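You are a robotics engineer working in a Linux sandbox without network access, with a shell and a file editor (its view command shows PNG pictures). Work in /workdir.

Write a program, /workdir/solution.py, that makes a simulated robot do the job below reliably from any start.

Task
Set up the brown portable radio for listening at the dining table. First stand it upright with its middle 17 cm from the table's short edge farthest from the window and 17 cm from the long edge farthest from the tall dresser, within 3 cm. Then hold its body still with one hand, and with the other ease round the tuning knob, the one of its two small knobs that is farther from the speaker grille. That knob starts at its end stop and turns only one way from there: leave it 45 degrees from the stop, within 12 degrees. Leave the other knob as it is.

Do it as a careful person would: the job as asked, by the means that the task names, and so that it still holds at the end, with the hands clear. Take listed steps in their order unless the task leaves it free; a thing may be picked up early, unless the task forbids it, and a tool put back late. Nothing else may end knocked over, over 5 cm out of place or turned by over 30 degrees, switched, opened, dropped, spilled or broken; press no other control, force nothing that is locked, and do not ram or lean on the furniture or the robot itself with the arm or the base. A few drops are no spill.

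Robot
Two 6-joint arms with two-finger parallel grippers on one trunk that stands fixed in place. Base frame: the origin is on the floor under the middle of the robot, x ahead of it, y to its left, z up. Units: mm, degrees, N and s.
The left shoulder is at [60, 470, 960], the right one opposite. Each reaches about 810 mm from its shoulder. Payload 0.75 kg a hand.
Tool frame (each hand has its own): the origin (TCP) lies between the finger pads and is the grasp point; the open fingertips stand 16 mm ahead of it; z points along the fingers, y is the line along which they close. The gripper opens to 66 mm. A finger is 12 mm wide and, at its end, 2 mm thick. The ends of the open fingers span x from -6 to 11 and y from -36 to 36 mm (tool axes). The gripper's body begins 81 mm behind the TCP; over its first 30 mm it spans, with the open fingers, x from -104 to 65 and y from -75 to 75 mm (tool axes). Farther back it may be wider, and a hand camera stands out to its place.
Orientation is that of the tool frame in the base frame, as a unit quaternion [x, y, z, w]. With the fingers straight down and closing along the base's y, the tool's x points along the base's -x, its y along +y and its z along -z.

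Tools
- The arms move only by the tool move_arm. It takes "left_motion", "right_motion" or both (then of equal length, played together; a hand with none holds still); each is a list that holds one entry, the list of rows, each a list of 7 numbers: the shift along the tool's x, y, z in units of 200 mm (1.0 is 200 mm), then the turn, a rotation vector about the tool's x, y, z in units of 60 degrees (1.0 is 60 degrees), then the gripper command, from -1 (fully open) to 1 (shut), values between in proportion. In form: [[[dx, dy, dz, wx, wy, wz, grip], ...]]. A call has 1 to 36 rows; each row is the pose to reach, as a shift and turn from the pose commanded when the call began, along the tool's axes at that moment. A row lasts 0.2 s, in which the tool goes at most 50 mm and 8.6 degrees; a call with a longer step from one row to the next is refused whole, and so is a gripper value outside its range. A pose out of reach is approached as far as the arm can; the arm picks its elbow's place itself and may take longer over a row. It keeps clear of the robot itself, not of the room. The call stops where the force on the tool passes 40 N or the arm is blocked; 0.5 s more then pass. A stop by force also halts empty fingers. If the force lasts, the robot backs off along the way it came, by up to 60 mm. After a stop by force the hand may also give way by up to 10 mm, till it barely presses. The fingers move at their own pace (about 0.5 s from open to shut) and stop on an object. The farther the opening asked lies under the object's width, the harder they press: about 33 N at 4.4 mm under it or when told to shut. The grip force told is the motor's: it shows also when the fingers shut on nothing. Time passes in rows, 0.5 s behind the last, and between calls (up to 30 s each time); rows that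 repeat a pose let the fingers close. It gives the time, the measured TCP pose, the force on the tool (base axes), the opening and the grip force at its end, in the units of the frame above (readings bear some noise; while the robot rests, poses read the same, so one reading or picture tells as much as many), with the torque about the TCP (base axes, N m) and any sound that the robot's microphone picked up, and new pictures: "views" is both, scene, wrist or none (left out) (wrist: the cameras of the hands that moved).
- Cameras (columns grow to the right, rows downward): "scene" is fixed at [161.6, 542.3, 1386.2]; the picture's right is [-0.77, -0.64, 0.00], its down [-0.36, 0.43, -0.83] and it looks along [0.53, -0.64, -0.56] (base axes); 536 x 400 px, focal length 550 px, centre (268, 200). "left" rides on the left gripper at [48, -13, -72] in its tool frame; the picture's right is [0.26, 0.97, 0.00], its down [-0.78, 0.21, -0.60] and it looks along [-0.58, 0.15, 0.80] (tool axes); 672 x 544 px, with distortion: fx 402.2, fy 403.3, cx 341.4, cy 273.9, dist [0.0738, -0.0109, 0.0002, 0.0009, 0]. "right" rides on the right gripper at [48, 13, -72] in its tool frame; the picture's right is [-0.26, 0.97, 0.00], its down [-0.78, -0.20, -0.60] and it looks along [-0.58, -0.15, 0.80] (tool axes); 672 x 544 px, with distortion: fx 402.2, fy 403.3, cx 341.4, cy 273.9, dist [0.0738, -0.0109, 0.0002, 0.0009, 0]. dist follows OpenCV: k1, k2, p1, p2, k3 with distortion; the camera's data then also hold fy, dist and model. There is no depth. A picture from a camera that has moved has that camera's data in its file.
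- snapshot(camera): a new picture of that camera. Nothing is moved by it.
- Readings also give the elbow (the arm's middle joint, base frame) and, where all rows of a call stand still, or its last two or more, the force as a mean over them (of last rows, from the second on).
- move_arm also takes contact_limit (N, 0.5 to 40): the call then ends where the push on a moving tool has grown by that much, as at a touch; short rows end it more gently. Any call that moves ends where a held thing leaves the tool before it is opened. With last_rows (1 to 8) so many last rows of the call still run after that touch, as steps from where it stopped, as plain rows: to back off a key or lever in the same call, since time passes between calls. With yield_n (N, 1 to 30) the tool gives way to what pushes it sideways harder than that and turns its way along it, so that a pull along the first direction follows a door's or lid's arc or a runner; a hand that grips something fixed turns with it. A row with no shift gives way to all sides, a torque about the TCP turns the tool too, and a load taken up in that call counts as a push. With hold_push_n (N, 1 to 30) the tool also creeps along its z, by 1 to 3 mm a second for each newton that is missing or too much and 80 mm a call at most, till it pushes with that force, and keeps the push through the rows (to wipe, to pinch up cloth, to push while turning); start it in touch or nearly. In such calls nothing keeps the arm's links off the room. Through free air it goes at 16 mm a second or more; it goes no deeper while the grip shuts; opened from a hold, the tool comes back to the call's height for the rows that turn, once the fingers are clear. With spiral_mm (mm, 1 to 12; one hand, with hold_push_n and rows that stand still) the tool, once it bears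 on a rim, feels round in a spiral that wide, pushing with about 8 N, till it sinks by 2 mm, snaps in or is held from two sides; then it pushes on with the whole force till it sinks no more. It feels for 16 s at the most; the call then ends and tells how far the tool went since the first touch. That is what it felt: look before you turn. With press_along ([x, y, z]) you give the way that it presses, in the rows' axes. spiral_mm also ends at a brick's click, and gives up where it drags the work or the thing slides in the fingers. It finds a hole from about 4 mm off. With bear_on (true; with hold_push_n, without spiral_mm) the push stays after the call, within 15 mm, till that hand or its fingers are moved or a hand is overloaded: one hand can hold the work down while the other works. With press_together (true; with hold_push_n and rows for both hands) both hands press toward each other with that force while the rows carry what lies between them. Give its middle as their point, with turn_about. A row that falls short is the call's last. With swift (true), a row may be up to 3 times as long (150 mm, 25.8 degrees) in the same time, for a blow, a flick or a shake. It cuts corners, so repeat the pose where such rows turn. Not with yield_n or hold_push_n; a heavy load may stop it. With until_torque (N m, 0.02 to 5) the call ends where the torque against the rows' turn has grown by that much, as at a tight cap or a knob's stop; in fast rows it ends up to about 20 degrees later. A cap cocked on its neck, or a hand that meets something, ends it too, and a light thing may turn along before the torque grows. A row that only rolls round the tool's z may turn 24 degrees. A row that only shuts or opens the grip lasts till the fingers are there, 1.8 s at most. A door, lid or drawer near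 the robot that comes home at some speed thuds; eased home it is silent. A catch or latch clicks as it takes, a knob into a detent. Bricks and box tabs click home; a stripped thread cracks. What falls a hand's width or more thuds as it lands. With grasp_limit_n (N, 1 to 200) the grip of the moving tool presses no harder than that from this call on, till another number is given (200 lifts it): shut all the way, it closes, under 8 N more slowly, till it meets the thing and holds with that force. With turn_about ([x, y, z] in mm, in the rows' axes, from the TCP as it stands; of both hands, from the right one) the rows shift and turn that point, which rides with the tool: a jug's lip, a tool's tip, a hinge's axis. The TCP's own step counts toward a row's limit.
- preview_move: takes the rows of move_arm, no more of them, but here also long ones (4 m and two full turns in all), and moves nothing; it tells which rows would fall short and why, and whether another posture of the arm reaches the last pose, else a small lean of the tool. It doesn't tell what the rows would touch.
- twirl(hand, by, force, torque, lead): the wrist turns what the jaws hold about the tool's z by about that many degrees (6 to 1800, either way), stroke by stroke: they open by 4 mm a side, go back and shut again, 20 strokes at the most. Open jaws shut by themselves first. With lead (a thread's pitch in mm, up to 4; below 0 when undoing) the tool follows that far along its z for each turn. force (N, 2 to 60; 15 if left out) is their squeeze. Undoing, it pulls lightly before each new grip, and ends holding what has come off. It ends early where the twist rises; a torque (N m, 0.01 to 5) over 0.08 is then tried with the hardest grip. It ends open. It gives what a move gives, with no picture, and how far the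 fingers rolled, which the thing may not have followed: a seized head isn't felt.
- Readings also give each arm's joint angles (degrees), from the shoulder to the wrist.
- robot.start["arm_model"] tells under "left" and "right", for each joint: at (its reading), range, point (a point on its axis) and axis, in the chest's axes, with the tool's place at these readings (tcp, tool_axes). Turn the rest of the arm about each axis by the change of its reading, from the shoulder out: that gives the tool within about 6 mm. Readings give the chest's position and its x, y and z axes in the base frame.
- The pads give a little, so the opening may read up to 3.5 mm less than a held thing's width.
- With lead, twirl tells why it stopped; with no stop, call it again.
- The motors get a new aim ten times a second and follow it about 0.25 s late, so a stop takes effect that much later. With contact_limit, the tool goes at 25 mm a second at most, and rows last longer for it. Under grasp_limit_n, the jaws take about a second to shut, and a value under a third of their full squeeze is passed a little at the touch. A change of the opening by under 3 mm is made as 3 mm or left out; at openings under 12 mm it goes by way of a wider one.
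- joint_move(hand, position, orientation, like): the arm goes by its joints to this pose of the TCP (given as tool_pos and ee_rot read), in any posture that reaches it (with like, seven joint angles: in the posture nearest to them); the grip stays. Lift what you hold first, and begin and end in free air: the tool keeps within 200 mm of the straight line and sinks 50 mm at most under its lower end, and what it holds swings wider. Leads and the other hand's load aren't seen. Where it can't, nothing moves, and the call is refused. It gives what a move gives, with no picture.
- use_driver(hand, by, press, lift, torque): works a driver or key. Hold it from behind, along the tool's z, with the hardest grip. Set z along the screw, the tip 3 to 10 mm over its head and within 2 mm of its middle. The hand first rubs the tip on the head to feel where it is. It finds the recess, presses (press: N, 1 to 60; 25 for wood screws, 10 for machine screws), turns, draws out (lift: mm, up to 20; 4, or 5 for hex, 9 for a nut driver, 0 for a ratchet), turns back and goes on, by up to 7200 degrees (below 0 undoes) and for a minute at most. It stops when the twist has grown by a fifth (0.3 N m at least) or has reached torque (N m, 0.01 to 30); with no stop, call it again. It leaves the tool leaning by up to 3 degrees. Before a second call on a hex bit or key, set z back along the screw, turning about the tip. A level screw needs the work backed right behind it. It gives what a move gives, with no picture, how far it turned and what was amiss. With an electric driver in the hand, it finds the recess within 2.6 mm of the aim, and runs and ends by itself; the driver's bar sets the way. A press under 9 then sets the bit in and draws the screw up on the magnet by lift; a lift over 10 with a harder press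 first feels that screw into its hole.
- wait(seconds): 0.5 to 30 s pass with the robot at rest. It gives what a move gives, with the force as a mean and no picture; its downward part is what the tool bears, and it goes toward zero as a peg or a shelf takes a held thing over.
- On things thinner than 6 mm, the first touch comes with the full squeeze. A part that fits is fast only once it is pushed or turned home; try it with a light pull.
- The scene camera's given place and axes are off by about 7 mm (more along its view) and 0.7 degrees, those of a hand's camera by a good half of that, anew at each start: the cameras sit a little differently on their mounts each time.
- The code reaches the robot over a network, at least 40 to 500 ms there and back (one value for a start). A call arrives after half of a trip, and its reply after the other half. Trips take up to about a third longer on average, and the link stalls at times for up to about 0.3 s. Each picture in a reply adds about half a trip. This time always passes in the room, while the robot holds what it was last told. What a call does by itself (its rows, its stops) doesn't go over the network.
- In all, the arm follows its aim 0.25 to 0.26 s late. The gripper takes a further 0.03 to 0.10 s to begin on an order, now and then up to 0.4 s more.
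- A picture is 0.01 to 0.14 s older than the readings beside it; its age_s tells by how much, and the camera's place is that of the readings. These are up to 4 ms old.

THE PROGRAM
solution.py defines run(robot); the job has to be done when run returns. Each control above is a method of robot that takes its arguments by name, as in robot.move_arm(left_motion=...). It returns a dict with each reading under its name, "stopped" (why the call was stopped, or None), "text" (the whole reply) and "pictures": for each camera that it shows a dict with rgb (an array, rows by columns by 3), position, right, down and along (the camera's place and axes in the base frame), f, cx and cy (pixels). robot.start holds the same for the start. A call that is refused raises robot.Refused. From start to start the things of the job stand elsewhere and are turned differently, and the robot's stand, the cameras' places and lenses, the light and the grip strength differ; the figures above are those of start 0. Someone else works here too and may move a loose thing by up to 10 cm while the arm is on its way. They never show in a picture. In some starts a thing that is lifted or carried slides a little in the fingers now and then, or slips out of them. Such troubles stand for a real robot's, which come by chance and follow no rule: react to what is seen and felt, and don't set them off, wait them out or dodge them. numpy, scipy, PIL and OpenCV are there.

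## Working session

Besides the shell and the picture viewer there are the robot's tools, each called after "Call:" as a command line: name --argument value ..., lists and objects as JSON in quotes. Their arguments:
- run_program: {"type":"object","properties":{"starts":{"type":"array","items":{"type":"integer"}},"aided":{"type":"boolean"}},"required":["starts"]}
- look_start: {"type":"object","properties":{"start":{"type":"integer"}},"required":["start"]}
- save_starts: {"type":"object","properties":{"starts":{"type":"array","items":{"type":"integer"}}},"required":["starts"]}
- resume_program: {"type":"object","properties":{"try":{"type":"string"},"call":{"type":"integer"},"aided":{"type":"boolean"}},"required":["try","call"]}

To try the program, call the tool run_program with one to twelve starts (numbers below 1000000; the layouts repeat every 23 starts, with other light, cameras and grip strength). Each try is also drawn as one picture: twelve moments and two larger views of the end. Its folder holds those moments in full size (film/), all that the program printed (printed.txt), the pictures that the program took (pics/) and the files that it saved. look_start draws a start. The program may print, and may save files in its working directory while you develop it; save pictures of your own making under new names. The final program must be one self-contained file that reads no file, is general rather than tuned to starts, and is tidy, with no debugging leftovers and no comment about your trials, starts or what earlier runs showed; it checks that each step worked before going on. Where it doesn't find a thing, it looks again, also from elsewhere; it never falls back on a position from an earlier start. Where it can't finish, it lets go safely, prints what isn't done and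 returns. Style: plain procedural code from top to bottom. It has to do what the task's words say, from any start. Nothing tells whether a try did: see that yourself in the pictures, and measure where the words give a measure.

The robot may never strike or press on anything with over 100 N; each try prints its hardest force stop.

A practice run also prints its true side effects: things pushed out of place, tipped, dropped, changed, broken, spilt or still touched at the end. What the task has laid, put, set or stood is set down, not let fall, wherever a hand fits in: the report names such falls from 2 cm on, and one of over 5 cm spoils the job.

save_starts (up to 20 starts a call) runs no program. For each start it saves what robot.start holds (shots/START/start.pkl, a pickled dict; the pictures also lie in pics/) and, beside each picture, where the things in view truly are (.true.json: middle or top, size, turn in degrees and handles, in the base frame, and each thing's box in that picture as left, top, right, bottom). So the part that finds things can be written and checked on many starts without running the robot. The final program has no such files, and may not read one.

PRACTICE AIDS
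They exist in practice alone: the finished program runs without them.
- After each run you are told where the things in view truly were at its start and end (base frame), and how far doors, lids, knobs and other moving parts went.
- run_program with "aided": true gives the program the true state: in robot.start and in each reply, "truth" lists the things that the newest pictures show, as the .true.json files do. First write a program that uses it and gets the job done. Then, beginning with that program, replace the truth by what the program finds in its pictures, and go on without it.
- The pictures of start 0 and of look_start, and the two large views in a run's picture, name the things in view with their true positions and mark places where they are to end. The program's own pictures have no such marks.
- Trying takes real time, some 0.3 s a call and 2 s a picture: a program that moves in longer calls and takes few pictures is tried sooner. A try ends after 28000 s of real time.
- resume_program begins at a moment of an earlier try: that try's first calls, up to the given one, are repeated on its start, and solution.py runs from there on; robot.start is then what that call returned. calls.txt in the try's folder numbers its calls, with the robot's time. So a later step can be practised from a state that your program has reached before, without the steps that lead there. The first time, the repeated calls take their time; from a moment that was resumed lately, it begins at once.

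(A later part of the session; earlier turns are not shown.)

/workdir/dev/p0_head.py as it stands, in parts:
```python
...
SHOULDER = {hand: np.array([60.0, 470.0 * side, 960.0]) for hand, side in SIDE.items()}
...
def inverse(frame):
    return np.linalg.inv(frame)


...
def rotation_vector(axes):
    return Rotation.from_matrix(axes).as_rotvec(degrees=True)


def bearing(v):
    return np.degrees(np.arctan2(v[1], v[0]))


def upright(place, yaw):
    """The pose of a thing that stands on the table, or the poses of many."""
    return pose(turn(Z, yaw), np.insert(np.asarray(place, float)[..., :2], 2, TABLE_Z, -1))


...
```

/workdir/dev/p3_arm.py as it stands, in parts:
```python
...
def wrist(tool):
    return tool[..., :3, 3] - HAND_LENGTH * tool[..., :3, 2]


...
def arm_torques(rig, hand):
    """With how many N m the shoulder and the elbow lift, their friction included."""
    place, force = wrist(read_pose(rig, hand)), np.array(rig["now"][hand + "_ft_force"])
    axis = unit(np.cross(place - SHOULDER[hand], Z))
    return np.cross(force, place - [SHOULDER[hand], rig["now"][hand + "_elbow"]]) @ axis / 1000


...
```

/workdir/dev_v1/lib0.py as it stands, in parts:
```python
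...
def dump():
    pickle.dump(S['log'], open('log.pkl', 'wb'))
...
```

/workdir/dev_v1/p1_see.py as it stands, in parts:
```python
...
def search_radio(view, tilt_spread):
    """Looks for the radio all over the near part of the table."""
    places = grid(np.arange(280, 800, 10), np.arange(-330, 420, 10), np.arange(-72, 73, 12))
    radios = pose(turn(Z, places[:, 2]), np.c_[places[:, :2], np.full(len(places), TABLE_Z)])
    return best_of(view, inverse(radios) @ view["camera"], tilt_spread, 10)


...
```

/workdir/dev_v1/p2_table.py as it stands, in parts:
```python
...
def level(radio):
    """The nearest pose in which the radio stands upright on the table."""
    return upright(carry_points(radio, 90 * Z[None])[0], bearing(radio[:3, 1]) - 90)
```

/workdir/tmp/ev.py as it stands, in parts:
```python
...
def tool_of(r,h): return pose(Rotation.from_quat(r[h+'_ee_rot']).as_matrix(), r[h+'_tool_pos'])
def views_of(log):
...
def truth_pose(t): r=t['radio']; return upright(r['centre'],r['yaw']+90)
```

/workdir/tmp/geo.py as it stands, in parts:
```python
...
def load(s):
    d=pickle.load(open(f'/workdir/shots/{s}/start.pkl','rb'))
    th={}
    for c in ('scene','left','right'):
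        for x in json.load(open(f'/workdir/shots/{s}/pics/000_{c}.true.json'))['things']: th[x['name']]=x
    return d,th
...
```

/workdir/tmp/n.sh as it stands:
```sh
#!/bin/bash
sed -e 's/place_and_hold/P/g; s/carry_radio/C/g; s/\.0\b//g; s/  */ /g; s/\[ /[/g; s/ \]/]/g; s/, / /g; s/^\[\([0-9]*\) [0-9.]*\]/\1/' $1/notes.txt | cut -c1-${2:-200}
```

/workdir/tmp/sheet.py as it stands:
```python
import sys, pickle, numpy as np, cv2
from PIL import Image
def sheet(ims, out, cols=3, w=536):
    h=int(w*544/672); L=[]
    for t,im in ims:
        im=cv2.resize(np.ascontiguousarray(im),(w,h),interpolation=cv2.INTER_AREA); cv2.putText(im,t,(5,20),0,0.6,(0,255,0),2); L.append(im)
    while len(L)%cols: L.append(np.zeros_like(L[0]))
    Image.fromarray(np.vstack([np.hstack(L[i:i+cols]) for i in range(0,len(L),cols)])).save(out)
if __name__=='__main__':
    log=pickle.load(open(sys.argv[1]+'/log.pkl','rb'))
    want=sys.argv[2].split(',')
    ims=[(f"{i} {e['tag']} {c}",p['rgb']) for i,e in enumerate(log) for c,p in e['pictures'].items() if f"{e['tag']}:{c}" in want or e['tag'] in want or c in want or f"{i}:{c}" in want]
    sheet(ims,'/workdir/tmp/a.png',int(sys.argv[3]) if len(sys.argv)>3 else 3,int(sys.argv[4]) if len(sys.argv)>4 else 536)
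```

View /workdir/tmp/a.png

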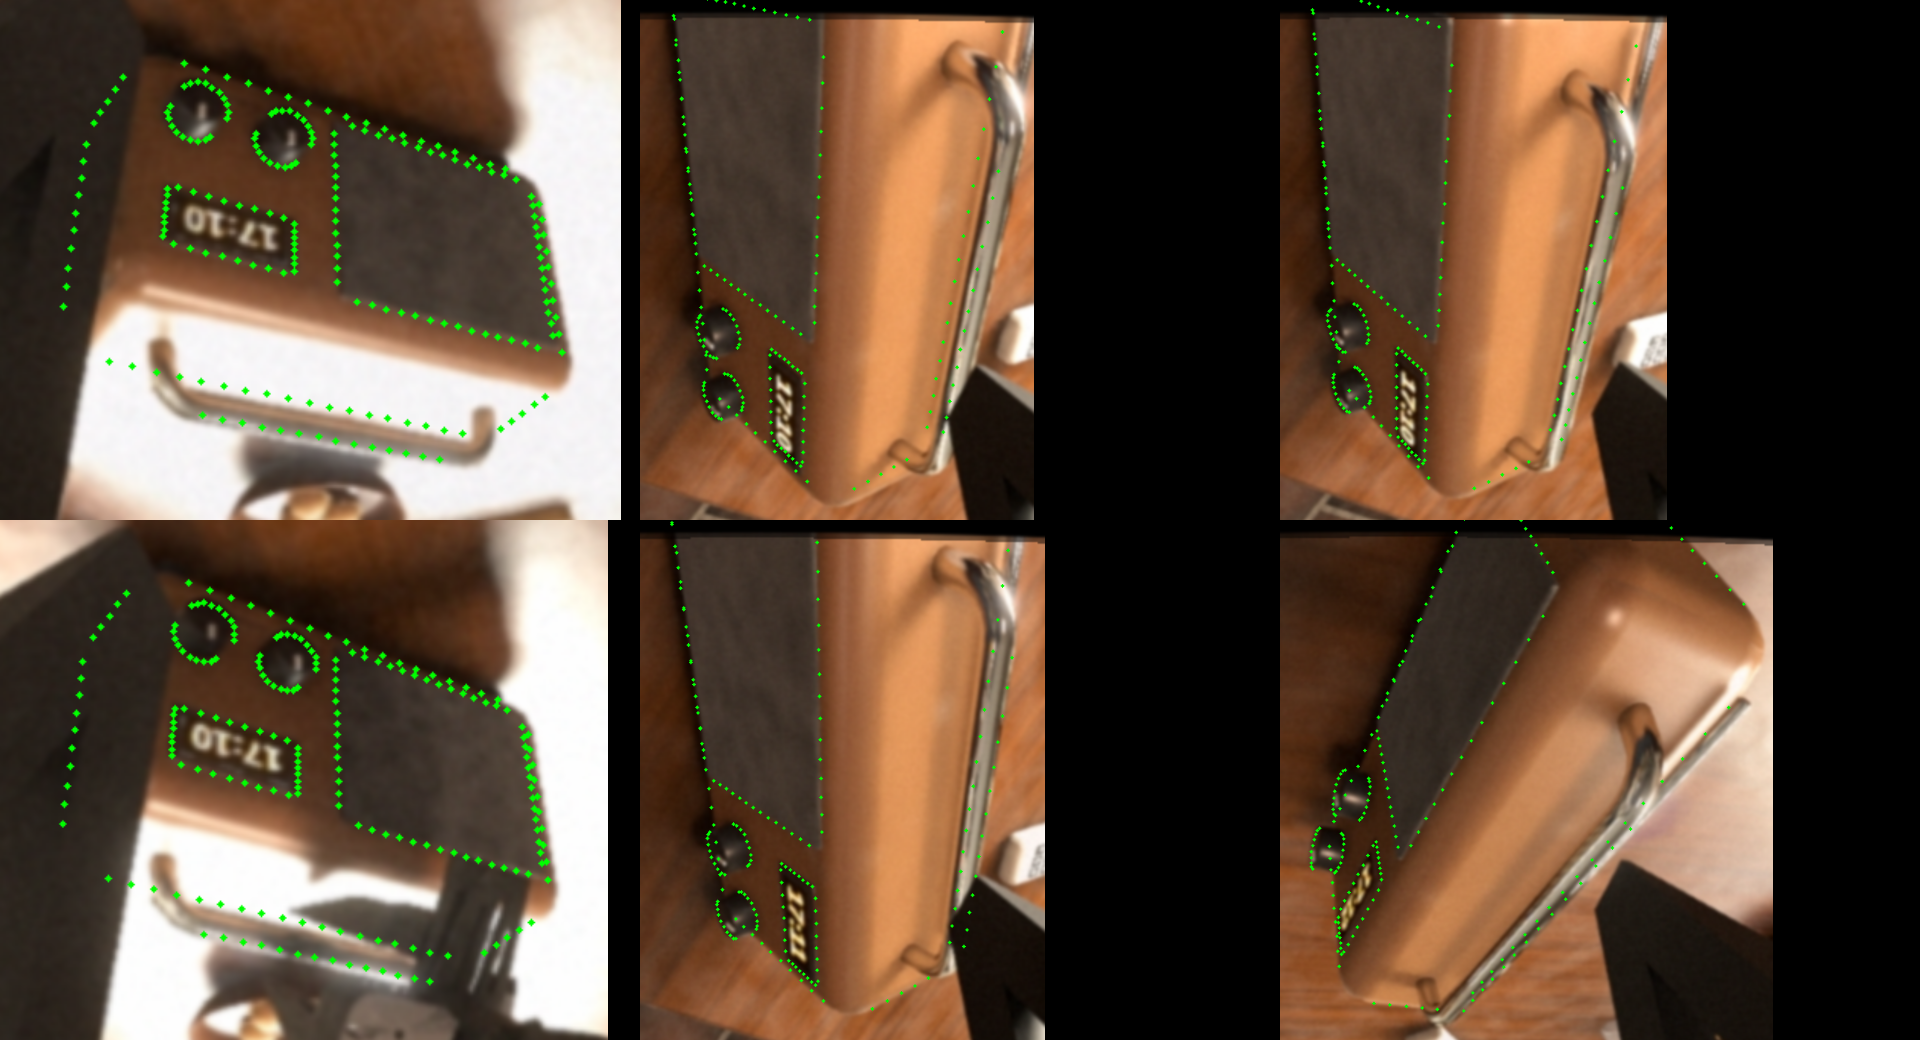

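```bash
cd /workdir && cat > tmp/t14.py <<'E'
import sys,glob,pickle,re
sys.path.insert(0,'tmp')
exec(open('tmp/ev.py').read())
from scipy.optimize import least_squares
np.set_printoptions(precision=1,suppress=True,linewidth=200)
def locate(seen, nominal, SP):
    def misses(p):
        out=[]
        for c in seen:
            cam=upright(p[:2],p[2])@seen[c]
            out+=[*(cam-nominal[c])[:2,3]/SP[c=='scene'][0], rotation_vector(cam[:3,:3]@nominal[c][:3,:3].T)[2]/SP[c=='scene'][1]]
        return out
    c=list(seen)[0]; r=level(nominal[c]@inverse(seen[c]))
    return least_squares(misses,[*r[:2,3],bearing(r[:3,0])]).x
res=[]
for d in sorted(glob.glob('runs/014_*')+glob.glob('runs/013_*')):
    L=pickle.load(open(d+'/log.pkl','rb'))
    # surveys: three consecutive snapshots scene,left,right
    V=views_of(L[:3]); mounts={}
    notes=open(d+'/notes.txt').read()
    for i in range(3,len(L)-2):
        if [list(L[i+k]['pictures'])[0] for k in range(3)]==['scene','left','right'] and L[i+2]['tag']=='search' and re.search(r'\[%d [\d.]+\] survey'%L[i+2]['call'],notes):
            V=views_of(L[:3]+L[i:i+3])[-3:]
            fits={v['cam']:search_radio(v,1.0 if v['cam']=='scene' else 3.5) for v in V}
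            seen={c:f['camera'] for c,f in fits.items() if f['sure']}
            nominal={v['cam']:v['camera'] for v in V}
            T=truth_pose(L[i+2]['truth'])
            res.append((d,L[i+2]['call'],seen,nominal,T))
pickle.dump(res,open('tmp/surveys.pkl','wb'))
for d,call,seen,nominal,T in res:
    t=np.r_[T[:2,3],bearing(T[:3,0])]
    old=np.mean([level(nominal[c]@inverse(seen[c]))[:2,3] for c in seen],0)
    print(d[5:],call,''.join(c[0] for c in seen),'old',old-t[:2],'new',locate(seen,nominal,[(9,3),(12,1)])-t, ' cams', *[(T@seen[c]-nominal[c])[:3,3] for c in seen])
E
time python3 tmp/t14.py
```

```text
013_start2 7 slr old [-6.2  3.1] new [8.6 6.6 0.5]  cams [ -5.6  -9.7 -11.9] [ 1.1 -0.7 -2.8] [-17.9   0.7  -5. ]
013_start2 59 lr old [-9.8  1.4] new [7.  4.9 0.1]  cams [ -6.3 -10.6  -3. ] [-8.3  2.6 -5.5]
013_start2 98 slr old [-5.8  3.8] new [ 9.1  5.  -0.2]  cams [-13.8 -16.7  -5.5] [-3.4 -3.8 -9.5] [-11.8  -3.1  -4.2]
013_start4 7 slr old [13.7 -4.7] new [12.9  3.5  0.5]  cams [-4.1  9.  -1.5] [-11.7  -0.8  -1.6] [-19.5  -2.9  -2.6]
013_start4 48 slr old [11.4 -5.8] new [12.4 -2.1 -0.2]  cams [-13.3  -0.5  -5.8] [-10.5   0.   -1.3] [-14.3   1.1  -2.6]
014_start0 7 slr old [-11.3   2.2] new [1.6 8.2 0.8]  cams [10.1 -0.3 -1.7] [ 0.4  2.  -2.7] [-8.3 -4.3 -9.1]
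014_start0 55 lr old [-13.6  -0.5] new [ 1.5 -3.  -0.5]  cams [-3.7 -8.8 -2. ] [ 2.5  8.8 -5. ]
014_start0 106 lr old [-13.3  -1.8] new [ 1.3 -3.6 -0.7]  cams [ -4.2 -11.1  -1.1] [ 4.3  8.8 -2.9]
014_start1 7 slr old [11.1  5.7] new [3.3 4.9 0.2]  cams [-11.4 -12.3  -1. ] [ 5.1  2.3 -3. ] [-7.9 -2.6 -1.1]
014_start1 34 slr old [11.7  7.3] new [8.  3.1 0.4]  cams [-14.6  -5.4   1. ] [-3.1  3.6 -8.6] [-11.7   1.1  -0.3]
014_start1 59 slr old [12.2  6.1] new [13.   6.5  0.9]  cams [-21.5  12.4   2. ] [-15.5  -4.5   0.2] [-13.3   0.4  -1.2]
014_start1 95 slr old [11.  7.] new [ 6.4  6.2 -0. ]  cams [-10.6 -12.   -0.8] [-6.3  0.1 -4.2] [-3.9 -9.7 -3.4]
014_start1 139 slr old [10.7  8.1] new [ 6.4  5.2 -0. ]  cams [-12.5 -13.8  -2. ] [-4.3  3.1 -6.7] [-5.1 -8.8 -3.1]
014_start10 7 slr old [13.7 17. ] new [ 6.1 12.8  0.6]  cams [ 4.9  3.2 -1.8] [-16.3  -5.2  -1.5] [ -2.8 -15.6  -5.9]
014_start10 53 lr old [16.7 19.1] new [9.7 5.5 0.3]  cams [-9.9 -0.  -4.8] [-10.2  -7.7  -4.7]
014_start10 97 lr old [16.5 18.3] new [9.  5.2 0.1]  cams [-9.9 -0.9 -3.4] [-8.4 -7.7 -4.7]
014_start11 7 slr old [ 5.2 39.5] new [10.2 15.2  0.1]  cams [ -2.6 -13.3  -1.7] [ -8.5 -23.7   1.3] [-16.5  -6.4  -2.3]
014_start11 24 slr old [ 6.4 36.6] new [12.9 13.6  0.1]  cams [ -8.  -11.3  -2.9] [-14.1 -20.4  -0.9] [-15.3  -6.   -4. ]
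014_start11 39 slr old [ 7.8 39.4] new [17.1  9.   0.4]  cams [ -6.7 -11.4  -3.1] [-11.8  -8.8  -3.6] [-31.    0.9  -2.3]
014_start11 79 slr old [ 0.9 35. ] new [ 8.9 16.1  0.4]  cams [-12.9 -10.   -1.9] [-12.  -27.9  -3.2] [-7.4 -0.2 -2.9]
014_start11 126 slr old [ 0.7 34. ] new [ 8.1 19.7  1.3]  cams [-24.4  -3.4  -1.5] [ -7.5 -28.4  -1. ] [-11.2   3.   -1.1]
014_start12 7 lr old [-13.9  -5.6] new [ 1.8 -3.9 -0.7]  cams [-2.7  0.1 -6.4] [-1.  -2.7 -6.9]
014_start12 30 lr old [-11.4  -2.9] new [ 2.8 -3.9 -0.5]  cams [-3.2  2.2 -6.3] [-2.7 -1.6 -6.8]
014_start12 67 slr old [-5.7 -2.9] new [11.4  5.8  0.4]  cams [-27.9   6.6   6.2] [-11.2 -10.5  -6. ] [-3.3  0.7 -7.4]
014_start12 112 slr old [-6.8 -3.5] new [11.7  6.8  1.2]  cams [-32.   18.1   7.8] [-9.1 -7.5 -1.6] [-4.9  5.3 -7.2]
014_start15 7 slr old [ 5.5 -5.3] new [10.5 -1.4 -0.3]  cams [-6.1 -1.2 -1.2] [-11.   -2.2  -1.7] [-10.9  -1.9  -4.6]
014_start15 45 slr old [ 1.  -4.8] new [ 4.4 -2.4 -0.4]  cams [-1.8 -6.3 -4.4] [-0.7  4.2 -3.3] [-9.2 -4.2 -7.5]
014_start15 90 sr old [ -7.1 -11.6] new [ 4.  -6.6 -0.7]  cams [ 0.5 -1.4  0.5] [-4.4  1.9 -6.5]
014_start15 113 sr old [ -6.4 -10.9] new [ 4.9 -3.6 -0.6]  cams [-1.5 -1.5  0.1] [-4.9 -1.7 -5.5]
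014_start15 150 slr old [-1.8 -2.7] new [5.7 3.8 0.4]  cams [-4.8 10.9  3.3] [ -3.6 -12.4  -4.6] [-7.3  4.1 -5.5]
014_start15 199 slr old [-1.  -3.1] new [7.3 4.6 0.6]  cams [-7.5 15.8  3. ] [ -5.1 -13.3  -2.4] [-7.7  4.5 -5.5]
014_start17 7 slr old [ 0.4 -8.8] new [5.4 8.5 0.3]  cams [  8.5  -6.8 -11.3] [-3.7 -4.2 -3.1] [-13.2  -7.5  -7.6]
014_start17 46 lr old [ 10.4 -12.7] new [12.9 -0.3 -0.1]  cams [-11.2  -5.8  -4.4] [-14.1   4.8  -1.9]
014_start17 89 lr old [ 10.4 -13.9] new [10.1  0.3 -0.4]  cams [-9.  -9.6 -0.8] [-9.4  3.6 -1.3]
014_start6 7 lr old [-12.2  13.5] new [1.3 1.8 0.2]  cams [-0.   1.5 -3.6] [-3.4 -2.5 -5.2]
014_start6 46 lr old [-10.5  13.9] new [ 1.5  2.9 -0.5]  cams [-2.7 -3.8  0.2] [ 1.4 -8.9 -7.8]
014_start6 83 lr old [-11.9  14.4] new [4.4 2.1 0.1]  cams [-4.4 -7.8 -0.9] [-4.4  5.1 -2.4]
014_start6 130 lr old [-13.1  14.6] new [1.4 6.9 0.5]  cams [  0.9 -12.2  -0.5] [-3.9  4.  -2.3]
real	0m52.375s
user	0m53.992s
sys	0m2.740s
```

```bash
cd /workdir && python3 - <<'E'
import glob,re,json,numpy as np
for d in sorted(glob.glob('runs/014_*')):
    plan=None
    for l in open(d+'/notes.txt'):
        l=re.sub(r'\s+',' ',l)
        if ' plan ' in l: plan=l.split('plan')[1].strip()[:26]; seen=False; out=[]
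        elif plan and 'hoist' in l: seen=True
        elif plan and seen and ' truth ' in l:
            a=re.findall(r'\[([^\]]*)\]',l); c=np.array(eval(a[1])); h=np.array(eval(a[2])); yaw=np.radians(float(l.split(']')[2].split()[0]))
            v=h-c; out.append('%.0f/%.0f'%(np.degrees((v[0]*np.sin(yaw)-v[1]*np.cos(yaw))/88),np.degrees((v[0]*np.cos(yaw)+v[1]*np.sin(yaw))/88))); seen=False
        elif plan and 'look_round' in l: print(d[9:],plan,out); plan=None
E
```

```text
start0 57.69 left [50 20] [476.4  ['-1/0', '-1/0', '-1/-0', '-2/-1', '-0/-1']
start1 60.36 right [55 -5] [464.4 ['1/1', '-1/-2']
start1 48.53 right [55 0] [462.4  ['0/1', '0/0', '-0/-3']
start1 24.50 left [ 0 35] [461.1  ['-1/0', '-1/-0', '-2/-0', '-0/-1']
start10 20.84 left [30 10] [472.2  ['-1/-1', '0/0', '-1/0', '0/0', '-0/-1']
start11 57.55 left [55 15] [494.7  []
start11 67.62 left [50 25] [493.7  []
start11 67.59 left [60 20] [492.3  ['-1/-1', '-1/-0', '-1/-0', '-0/-1', '0/0']
start12 36.93 left [30 35] [437.9  ['-0/0']
start12 41.62 left [35 35] [440.9  ['-3/0', '-2/1', '-3/0', '-2/1', '-2/-2']
start15 88.89 left [55 10] [517.6  ['-1/-1', '-1/-0', '-1/-0', '0/-3']
start15 25.54 right [ 0 35] [ 452. ['5/0', '5/1', '5/2', '6/1', '0/1']
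start15 8.94 right [ 5 -5] [ 455.6 ['0/0']
start15 12.04 right [ 10 -10] [ 45 ['0/0', '-1/0', '0/0', '0/0']
start17 49.66 left [50 5] [525.5 1 ['-0/-1', '-1/-0', '-0/-1', '-0/-1', '1/-0']
start6 74.14 right [50 35] [505.  ['4/-3', '4/-3', '4/-3', '-0/-9']
start6 18.42 left [15 25] [444.8  ['-3/-1', '-3/-1', '-4/-1', '-3/-2']
```

```bash
cd /workdir && tmp/n.sh runs/014_start6 200 | awk '$1>=28 && $1<=46' | grep -v 'look_round\|search' | cut -c1-170; tmp/n.sh runs/014_start6 200 | awk '$1>=64 && $1<=81' | grep -v 'look_round\|search' | cut -c1-170;  tmp/n.sh runs/014_start15 200 | awk '$1>=28 && $1<=43' | grep -v 'look_round\|search' | cut -c1-170; tmp/n.sh runs/014_start12 200 | awk '$1>=50 && $1<=65' | grep -v 'look_round\|search' | cut -c1-170
```

```text
28 truth [523 66 872] -8.00 5 765.00 [518 61 960] [0 0]
28 watch left sure 75 0.66 0.63 seen off [10. 3.6 -4.1] [3.2 -3.3 1.6]
29 hoist r n=2 [503. 72. 960.] err [0.1 1.4 3.8] 0.3 tau [5.7 1.] F18 lead [-0.1 2.5 -0.3] gap 10 q [54 43 60 -38 28 -14] 
30 hoist r n=2 [502. 72. 955.] err [-0.1 0.6 -0.9] 0.3 tau [5. 1.6] F11 lead [-0. 2.2 -0.5] gap 10 q [54 43 61 -38 27 -13] 
31 hoist r n=2 [502. 70. 952.] err [0.8 0.1 1.4] 0.1 tau [6.3 1.8] F16 lead [0.1 2.4 -0.1] gap 10 q [54 43 61 -39 27 -13] 
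32 hoist r n=2 [501. 71. 951.] err [0.1 1.2 3.2] 0.4 tau [5.2 0.] F22 lead [-0. 2.2 0.1] gap 10 q [54 43 61 -40 26 -12] 
33 hoist r n=2 [498. 74. 950.] err [-2.1 4.5 2.5] 1.2 tau [4.4 -1.2] F28 lead [-0.3 1.6 0.1] gap 10 q [54 43 62 -41 26 -10] 
34 hoist r n=2 [493. 77. 949.] err [-3.2 4.9 2.8] 0.9 tau [2.6 -2.] F26 lead [-0.4 0.9 0.4] gap 10 q [54 43 62 -41 26 -10] 
35 hoist r n=2 [489. 80. 947.] err [-3.5 4.8 2.6] 0.7 tau [1. -2.1] F20 lead [-0.5 0.4 0.8] gap 9 q [55 43 62 -42 26 -9] 
36 hoist r n=2 [483. 82. 946.] err [-4.3 4.4 2.3] 0.7 tau [1.1 -2.4] F23 lead [-0.6 0.4 1.] gap 9 q [56 43 62 -43 27 -8] 
37 relax<set_down r n=2 [478. 85. 945.] err [-4.6 2.4 -1.1] 0.5 tau [-1.2 -2.1] F12 lead [-0.6 0. 0.8] gap 9 q [56 43 62 -43 28 -8] 
38 relax<set_down r n=2 [477. 85. 944.] err [-1.2 0.5 -0.2] 0.3 tau [0.1 1.4] F10 lead [-0.1 0.5 0.2] gap 9 q [56 43 62 -42 28 -9] 
39 truth [505 75 859] -4.00 9 758.00 [491 76 946] [0 0]
40 set_opening<leave_handle r n=1 [479. 83. 945.] err [0. 0. 0.] 0 tau [-0.6 1.2] F12 lead [0. 0.5 0.4] gap 35 q [56 43 62 -42 28 -9] 
41 leave_handle r n=7 [440. 58. 977.] err [0.9 -0.8 -1.] 0.6 tau [4.2 -1.4] F23 lead [0.2 2. 0.4] gap 34 q [58 32 75 -48 28 -2] 
42 leave_handle r n=4 [409. 58. 1037.] err [-0.7 -0.4 -1.3] 0.1 tau [4.4 2.4] F9 lead [0.1 1.9 -0.3] gap 34 q [62 26 74 -41 36 -8] 
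44 truth [520 74 856] -4.00 0 760.00 [520 74 944] [0]
45 truth [520 74 856] -4.00 0 760.00 [520 74 944] [0]
45 mount left 3 0.39 [-4.3 0.2 10.9]
46 truth [520 74 856] -4.00 0 760.00 [520 74 944] [0]
46 survey [510.9 82.7] -4.46 goal [444.8 9.8] corner yaw -45.46 off [66.1 72.9]
46 plan 18.42 left [15 25] [444.8 9.8] 25.00
46 looking [0. 35.]
64 hoist l n=6 [485. 37. 966.] err [-0.6 0.3 -0.3] 0.1 tau [7.6 4.] F14 lead [-0.2 3.1 -0.4] gap 12 q [45 39 53 2 62 -38] 
65 truth [497 26 876] 10.00 4 771.00 [495 31 963] [-0 -0]
65 watch right sure 121 0.95 0.89 seen off [5.5 -5.2 0.2] [-3. -2.3 0.5]
66 hoist l n=7 [466. 20. 968.] err [-0.5 0.3 1.5] 0.3 tau [5.8 5.7] F29 lead [-0.2 2.8 -0.1] gap 12 q [49 39 52 -3 62 -25] 
67 hoist l n=7 [446. 4. 969.] err [-0.3 -2.4 2.3] 0.7 tau [6.7 3.7] F13 lead [-0.2 3.1 -0.] gap 12 q [53 39 52 -9 63 -12] 
68 truth [457 -7 879] 25.00 5 772.00 [453 -2 966] [0 0]
68 watch right sure 113 0.88 0.86 seen off [0.5 -6.9 2.] [-2.9 -2.8 0.9]
69 hoist l n=2 [447. 7. 968.] err [2.2 0.7 3.5] 0.8 tau [6. 2.2] F13 lead [-0.1 2.9 0.5] gap 12 q [53 39 53 -10 63 -11] 
70 hoist l n=2 [445. 7. 961.] err [-1.2 -0.6 -2.6] 0.1 tau [6.4 1.1] F22 lead [0.1 2.9 0.] gap 12 q [53 39 54 -10 62 -12] 
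71 hoist l n=2 [445. 7. 958.] err [-0.4 0.3 0.9] 0.4 tau [5.1 2.9] F10 lead [0. 2.4 0.2] gap 12 q [53 39 54 -10 62 -12] 
72 hoist l n=2 [446. 7. 956.] err [0.6 0.1 2.] 0.2 tau [5.6 1.1] F18 lead [-0. 2.7 0.6] gap 12 q [53 39 55 -10 61 -12] 
73 hoist l n=2 [446. 6. 953.] err [0.5 -1.1 1.1] 0.5 tau [4.6 0.5] F18 lead [0. 2.4 0.6] gap 12 q [53 39 55 -10 60 -12] 
74 hoist l n=2 [447. 5. 952.] err [1.8 -3.1 2.7] 1.3 tau [5.5 -1.3] F36 lead [0.2 2.2 0.7] gap 12 q [53 39 56 -10 59 -11] 
75 relax<set_down l n=2 [446. 4. 952.] err [-0.9 -0.3 -0.1] 0.4 tau [-1. -1.] F5 lead [0. -0.2 0.4] gap 12 q [53 39 56 -10 59 -11] 
76 truth [457 -5 862] 25.00 3 759.00 [452 -3 950] [0 0]
77 set_opening<leave_handle l n=1 [446. 5. 952.] err [0. 0. 0.] 0 tau [0.3 1.7] F14 lead [-0. -0.2 0.3] gap 34 q [53 39 56 -10 59 -11] 
78 leave_handle l n=7 [423. 21. 1003.] err [-0. 0. 0.2] 0.1 tau [4.8 -0.8] F28 lead [-0.1 2.3 0.7] gap 34 q [54 32 59 -10 64 -11] 
79 leave_handle l n=4 [393. 20. 1064.] err [-0.8 -0.6 0.7] 0.1 tau [4.7 3.] F10 lead [-0. 2.3 0.] gap 34 q [57 28 54 -11 73 -10] 
81 truth [461 -7 856] 25.00 0 760.00 [461 -7 944] [0]
28 hoist l n=2 [516. -69. 963.] err [-0.5 -2.1 4.6] 0.3 tau [6.1 0.9] F23 lead [0.1 4. 0.] gap 11 q [55 46 53 -36 35 -39] 
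29 hoist l n=2 [515. -67. 956.] err [-0.6 0.3 -3.3] 0.1 tau [6.1 1.3] F19 lead [0. 3.4 -0.7] gap 11 q [55 46 55 -37 34 -37] 
30 hoist l n=2 [514. -68. 952.] err [-0.5 -1.1 0.2] 0.5 tau [5.5 2.7] F10 lead [-0. 3.1 -0.5] gap 11 q [55 46 55 -38 33 -37] 
31 hoist l n=2 [514. -65. 948.] err [1.1 1.7 -0.4] 0.4 tau [4.9 1.1] F15 lead [-0.1 3.2 -0.6] gap 11 q [55 46 56 -39 33 -35] 
32 hoist l n=2 [514. -66. 947.] err [-0.2 -1.2 3.2] 0.4 tau [4.4 0.2] F19 lead [0.1 3.1 -0.4] gap 11 q [55 46 56 -40 33 -34] 
33 hoist l n=2 [512. -68. 945.] err [-1.6 -3.6 2.2] 0.9 tau [4.2 -0.2] F21 lead [0.2 3. -0.1] gap 11 q [56 46 57 -40 32 -34] 
34 hoist l n=2 [510. -69. 945.] err [-0.8 -2.8 3.4] 1 tau [2.8 1.3] F5 lead [0.2 2.6 0.1] gap 11 q [56 46 57 -41 32 -34] 
35 hoist l n=2 [508. -69. 945.] err [-0.2 -1.4 3.9] 0.7 tau [5. -1.] F30 lead [0.1 3.2 0.] gap 11 q [56 45 58 -42 32 -32] 
36 hoist l n=2 [507. -68. 945.] err [-0.1 -1.1 4.1] 0.5 tau [2.4 -2.1] F28 lead [0.1 2.1 0.2] gap 11 q [56 45 58 -41 32 -32] 
37 relax<set_down l n=2 [506. -68. 945.] err [-0.4 0.1 0.1] 0.2 tau [-0.1 -1.] F8 lead [0. 1. -0.2] gap 11 q [56 45 58 -41 32 -32] 
38 truth [511 -63 857] -20.00 2 759.00 [507 -62 945] [0 0]
39 set_opening<leave_handle l n=1 [507. -68. 945.] err [0. 0. 0.] 0 tau [-0.7 -0.9] F5 lead [-0. 1. -0.3] gap 34 q [56 45 58 -41 32 -32] 
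40 leave_handle l n=7 [468. -43. 966.] err [-0.4 0.5 -14.] 1.5 tau [4.9 -1.1] F25 lead [0. 3.4 0.3] gap 34 q [58 35 72 -45 32 -26] 
41 leave_handle l n=4 [437. -44. 1045.] err [-1.5 -0.4 5.3] 0.5 tau [4.6 2.9] F10 lead [0.1 3. -0.8] gap 34 q [61 27 70 -40 40 -32] 
43 truth [514 -65 856] -20.00 0 760.00 [514 -65 944] [0]
50 hoist l n=5 [442. -75. 964.] err [-0.2 0.4 -2.5] 0.5 tau [7. 4.5] F16 lead [-0.1 2.5 -1.1] gap 12 q [60 44 53 -31 45 -7] 
51 truth [462 -74 861] 20.00 2 760.00 [462 -70 949] [0 0]
51 watch right sure 113 0.90 0.82 seen off [5.4 -6.2 -12.8] [-2.3 -0.6 -0.8]
52 hoist l n=2 [444. -75. 967.] err [2.4 0.3 7.] 0.9 tau [5.8 1.3] F18 lead [-0. 2.1 -0.] gap 12 q [60 44 52 -32 45 -6] 
53 hoist l n=2 [442. -77. 963.] err [-1.5 -2.8 0.5] 0.8 tau [5.7 0.4] F24 lead [0.3 1.9 -0.3] gap 12 q [60 44 53 -32 44 -6] 
54 hoist l n=2 [442. -77. 963.] err [0.7 -2.1 3.7] 0.8 tau [3.9 0.4] F16 lead [0. 1.3 0.2] gap 12 q [60 44 53 -32 44 -7] 
55 hoist l n=2 [441. -77. 962.] err [0. -1.9 3.5] 0.8 tau [3.6 0.7] F12 lead [0.1 1.4 0.5] gap 12 q [61 44 53 -32 44 -6] 
56 hoist l n=2 [440. -77. 962.] err [-0.1 -1.5 4.] 0.5 tau [4.3 0.3] F18 lead [0.1 1.6 0.9] gap 12 q [61 44 53 -32 44 -6] 
57 hoist l n=2 [439. -77. 963.] err [-0.4 -0.9 4.5] 0.6 tau [3.7 -0.3] F21 lead [0.1 1.2 0.9] gap 12 q [61 44 54 -32 44 -5] 
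58 hoist l n=2 [436. -76. 963.] err [-2. -0.9 4.2] 0.6 tau [1.8 -3.2] F36 lead [0.2 0.4 0.3] gap 12 q [61 43 55 -32 43 -5] 
59 relax<set_down l n=2 [434. -77. 963.] err [-1.8 -0.6 -0.2] 0.4 tau [-0.4 1.2] F13 lead [0.1 -0.5 -0.4] gap 12 q [61 43 55 -32 44 -6] 
60 truth [458 -75 861] 19.00 3 759.00 [454 -73 949] [0 0]
61 set_opening<leave_handle l n=1 [434. -77. 962.] err [0. 0. 0.] 0 tau [0.1 -2.] F19 lead [0.1 -0.4 -0.4] gap 34 q [61 43 55 -32 43 -6] 
62 leave_handle l n=7 [399. -53. 991.] err [-0. 2.4 -11.5] 1.7 tau [4.6 -1.1] F26 lead [-0.1 1.6 0.4] gap 34 q [63 34 65 -33 45 -3] 
63 leave_handle l n=4 [368. -57. 1064.] err [-1.2 -1.5 1.5] 0.3 tau [4.1 2.4] F8 lead [0.1 1.9 0.2] gap 34 q [67 29 60 -32 54 -5] 
65 truth [462 -76 856] 19.00 0 760.00 [462 -76 944] [0 0]
```

```bash
cd /workdir && python3 - <<'E'
import glob,pickle,numpy as np
np.set_printoptions(precision=1,suppress=True,linewidth=200)
allr=[]
for d in sorted(glob.glob('runs/014_*')):
    L=pickle.load(open(d+'/leads.pkl','rb'))
    for h in ('left','right'):
        s=d[9:]+' '+h[0]
        for j,t in ((1,0),(2,1)):
            for w in (1,-1):
                r=[(e['tau'][t],e['lead'][j],e['got'][1]) for e in L if e['hand']==h and e['gap']>30 and e['way'][j]==w and (e['want'][j]-e['first'][j])*w>2 and e['got'][1]<80]
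                if r:
                    r=np.array(r); s+=' | j%d%+d n%d tau %.1f±%.1f lead %.1f±%.1f'%(j,w,len(r),r[:,0].mean(),r[:,0].std(),r[:,1].mean(),r[:,1].std())
        print(s)
    allr+=L
for j,t in ((1,0),(2,1)):
    for w in (1,-1):
        for lo,hi in ((30,50),(50,65),(65,80),(80,95),(95,130)):
            r=np.array([(e['tau'][t],e['lead'][j]) for e in allr if e['gap']>30 and e['way'][j]==w and (e['want'][j]-e['first'][j])*w>2 and lo<e['got'][1]<hi])
            if len(r): print(j,w,lo,hi,len(r),r.mean(0),r.std(0))
for w in (1,-1):
    r=np.array([e['lead'][0] for e in allr if e['gap']>30 and e['way'][0]==w and (e['want'][0]-e['first'][0])*w>1 and e['got'][1]<80]); print('swing',w,r.mean().round(2),r.std().round(2))
E
```

```text
start0 l | j1+1 n5 tau 4.2±0.3 lead 1.9±0.6 | j1-1 n5 tau -2.5±0.3 lead -0.6±0.2 | j2+1 n2 tau -2.1±0.0 lead 1.1±0.2 | j2-1 n8 tau 2.2±0.7 lead -0.2±0.6
start0 r | j1+1 n5 tau 3.2±0.5 lead 2.3±0.7 | j1-1 n4 tau -2.1±0.3 lead 0.3±0.1 | j2+1 n4 tau -1.7±0.2 lead 0.1±0.2 | j2-1 n6 tau 1.7±0.3 lead -0.9±0.2
start1 l | j1+1 n5 tau 4.0±0.2 lead 1.2±0.3 | j1-1 n5 tau -2.0±0.6 lead -1.3±0.2 | j2+1 n3 tau -2.3±0.2 lead -0.2±0.2 | j2-1 n6 tau 2.5±0.5 lead -0.9±0.4
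start1 r | j1+1 n6 tau 3.8±0.3 lead 2.0±0.4 | j1-1 n9 tau -2.0±0.5 lead -0.1±0.3 | j2+1 n5 tau -1.3±0.2 lead 0.3±0.2 | j2-1 n13 tau 1.7±0.5 lead -0.4±0.3
start10 l | j1+1 n4 tau 4.4±0.5 lead 2.1±0.1 | j1-1 n6 tau -2.1±0.3 lead -0.5±0.1 | j2+1 n2 tau -1.9±0.1 lead 0.7±0.1 | j2-1 n7 tau 2.1±0.4 lead -0.3±0.4
start10 r | j1+1 n3 tau 3.1±0.2 lead 2.2±0.2 | j1-1 n4 tau -1.8±0.3 lead 0.3±0.1 | j2+1 n3 tau -1.5±0.1 lead 0.2±0.2 | j2-1 n5 tau 1.9±0.2 lead -0.8±0.2
start11 l | j1+1 n9 tau 4.3±0.6 lead 2.0±0.4 | j1-1 n12 tau -2.6±0.6 lead -0.4±0.5 | j2+1 n6 tau -1.6±0.5 lead 0.9±0.4 | j2-1 n12 tau 1.3±0.9 lead -0.0±1.0
start11 r | j1+1 n4 tau 3.2±0.2 lead 1.8±0.5 | j1-1 n4 tau -1.9±0.3 lead 0.1±0.2 | j2+1 n4 tau -1.6±0.3 lead 0.1±0.1 | j2-1 n4 tau 2.0±0.4 lead -0.6±0.1
start12 l | j1+1 n6 tau 4.2±0.2 lead 1.5±0.3 | j1-1 n9 tau -2.2±0.4 lead -0.6±0.6 | j2+1 n6 tau -1.7±0.5 lead 0.5±0.3 | j2-1 n11 tau 2.1±0.3 lead -0.8±0.5
start12 r | j1+1 n3 tau 3.0±0.3 lead 1.6±0.5 | j1-1 n2 tau -1.8±0.0 lead -0.0±0.2 | j2+1 n3 tau -1.9±0.1 lead 0.2±0.1 | j2-1 n4 tau 2.4±0.3 lead -0.7±0.1
start15 l | j1+1 n4 tau 4.5±0.3 lead 2.9±0.3 | j1-1 n5 tau -2.5±0.5 lead 0.1±0.2 | j2+1 n3 tau -1.5±0.3 lead 0.1±0.2 | j2-1 n5 tau 1.7±0.2 lead -1.2±0.4
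start15 r | j1+1 n4 tau 3.4±1.0 lead 1.8±0.4 | j1-1 n8 tau -1.9±0.6 lead -0.4±0.4 | j2+1 n8 tau -2.0±0.3 lead 0.5±0.2 | j2-1 n13 tau 2.3±0.3 lead -0.6±0.5
start17 l | j1+1 n5 tau 4.3±0.4 lead 1.9±0.4 | j1-1 n6 tau -2.5±0.3 lead -0.5±0.1 | j2+1 n1 tau -2.3±0.0 lead 0.8±0.0 | j2-1 n5 tau 2.1±0.5 lead -0.5±0.1
start17 r | j1+1 n5 tau 3.9±0.5 lead 2.4±0.6 | j1-1 n4 tau -2.8±0.5 lead 0.3±0.1 | j2+1 n4 tau -1.8±0.3 lead 0.2±0.1 | j2-1 n6 tau 1.9±0.4 lead -0.8±0.2
start6 l | j1+1 n4 tau 4.5±0.3 lead 2.3±0.0 | j1-1 n6 tau -2.5±0.5 lead -0.4±0.2 | j2+1 n3 tau -1.4±0.4 lead 0.8±0.3 | j2-1 n7 tau 2.0±0.6 lead -0.3±0.4
start6 r | j1+1 n6 tau 3.6±0.7 lead 1.9±0.3 | j1-1 n7 tau -2.2±0.6 lead -0.3±0.4 | j2+1 n5 tau -1.6±0.3 lead 0.2±0.1 | j2-1 n5 tau 1.7±0.3 lead -0.5±0.3
1 1 30 50 29 [4.2 2.3] [0.6 0.4]
1 1 50 65 29 [4.  1.8] [0.6 0.5]
1 1 65 80 18 [3.3 1.6] [0.5 0.5]
1 1 80 95 7 [3.  1.1] [0.5 0.2]
1 1 95 130 46 [2.4 0.5] [0.4 0.5]
1 -1 30 50 47 [-2.4 -0.2] [0.6 0.5]
1 -1 50 65 33 [-2.  -0.5] [0.4 0.5]
1 -1 65 80 9 [-2.  -0.5] [0.3 0.4]
1 -1 80 95 10 [-1.2 -0.6] [0.3 0.5]
1 -1 95 130 10 [-1.1 -1. ] [0.2 0.5]
2 1 30 50 32 [-1.6  0.4] [0.4 0.4]
2 1 50 65 21 [-1.9  0.3] [0.4 0.3]
2 1 65 80 6 [-1.6  0.1] [0.3 0.1]
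2 1 80 95 5 [-1.7  0.3] [0.5 0.2]
2 1 95 130 36 [-1.5  0.1] [0.4 0.3]
2 -1 30 50 52 [ 1.8 -0.5] [0.5 0.5]
2 -1 50 65 38 [ 2.2 -0.6] [0.4 0.4]
2 -1 65 80 18 [ 2.2 -0.6] [0.5 0.3]
2 -1 80 95 13 [ 2.5 -0.9] [0.4 0.4]
2 -1 95 130 15 [ 2.4 -0.8] [0.4 0.3]
swing 1 0.15 0.15
swing -1 -0.16 0.2
```

```bash
cd /workdir && cat > tmp/t15.py <<'E'
import sys,glob,pickle
sys.path.insert(0,'tmp')
exec(open('tmp/ev.py').read()); exec(open('dev/p3_arm.py').read())
np.set_printoptions(precision=2,suppress=True,linewidth=200)
R=[]; N=[]
for d in sorted(glob.glob('runs/014_*')):
    L=pickle.load(open(d+'/leads.pkl','rb')); P={e['call']:e['r'] for e in pickle.load(open(d+'/log.pkl','rb'))}
    for e in L:
        r=P.get(e['call']+1)
        if r is None: continue
        h=e['hand']; T=tool_of(r,h); F=np.array(r[h+'_ft_force']); M=np.array(r[h+'_wrist_torque'])
        tz=-(np.cross(T[:3,3]-SHOULDER[h],F)[2]/1000+M[2]); tw=-np.cross(wrist(T)-SHOULDER[h],F)[2]/1000
        R.append((e['way'][0],e['want'][0]-e['first'][0],e['lead'][0],tz,tw,e['gap'],e['got'][1]))
        N.append(arm_torques({'now':r},h)-e['tau'])
R=np.array(R); print('noise',np.std(N,0))
for w in (1,-1):
    m=(R[:,1]*w>1)&(R[:,0]==w)&(R[:,5]>30)&(R[:,6]<80)
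    print(w,m.sum(),R[m,2:5].mean(0),R[m,2:5].std(0))
m=R[:,5]<30
print(np.polyfit(R[:,2],R[:,3],1),np.polyfit(R[:,2],R[:,4],1)); print(np.corrcoef(R[:,2:5].T))
E
python3 tmp/t15.py
```

```text
noise [0. 0.]
1 38 [ 0.18 -0.19  0.33] [0.15 1.11 0.27]
-1 18 [-0.21  0.74 -0.41] [0.17 0.91 0.26]
[-0.17 -0.1 ] [ 0.03 -0.09]
[[ 1.   -0.07  0.03]
 [-0.07  1.    0.37]
 [ 0.03  0.37  1.  ]]
```

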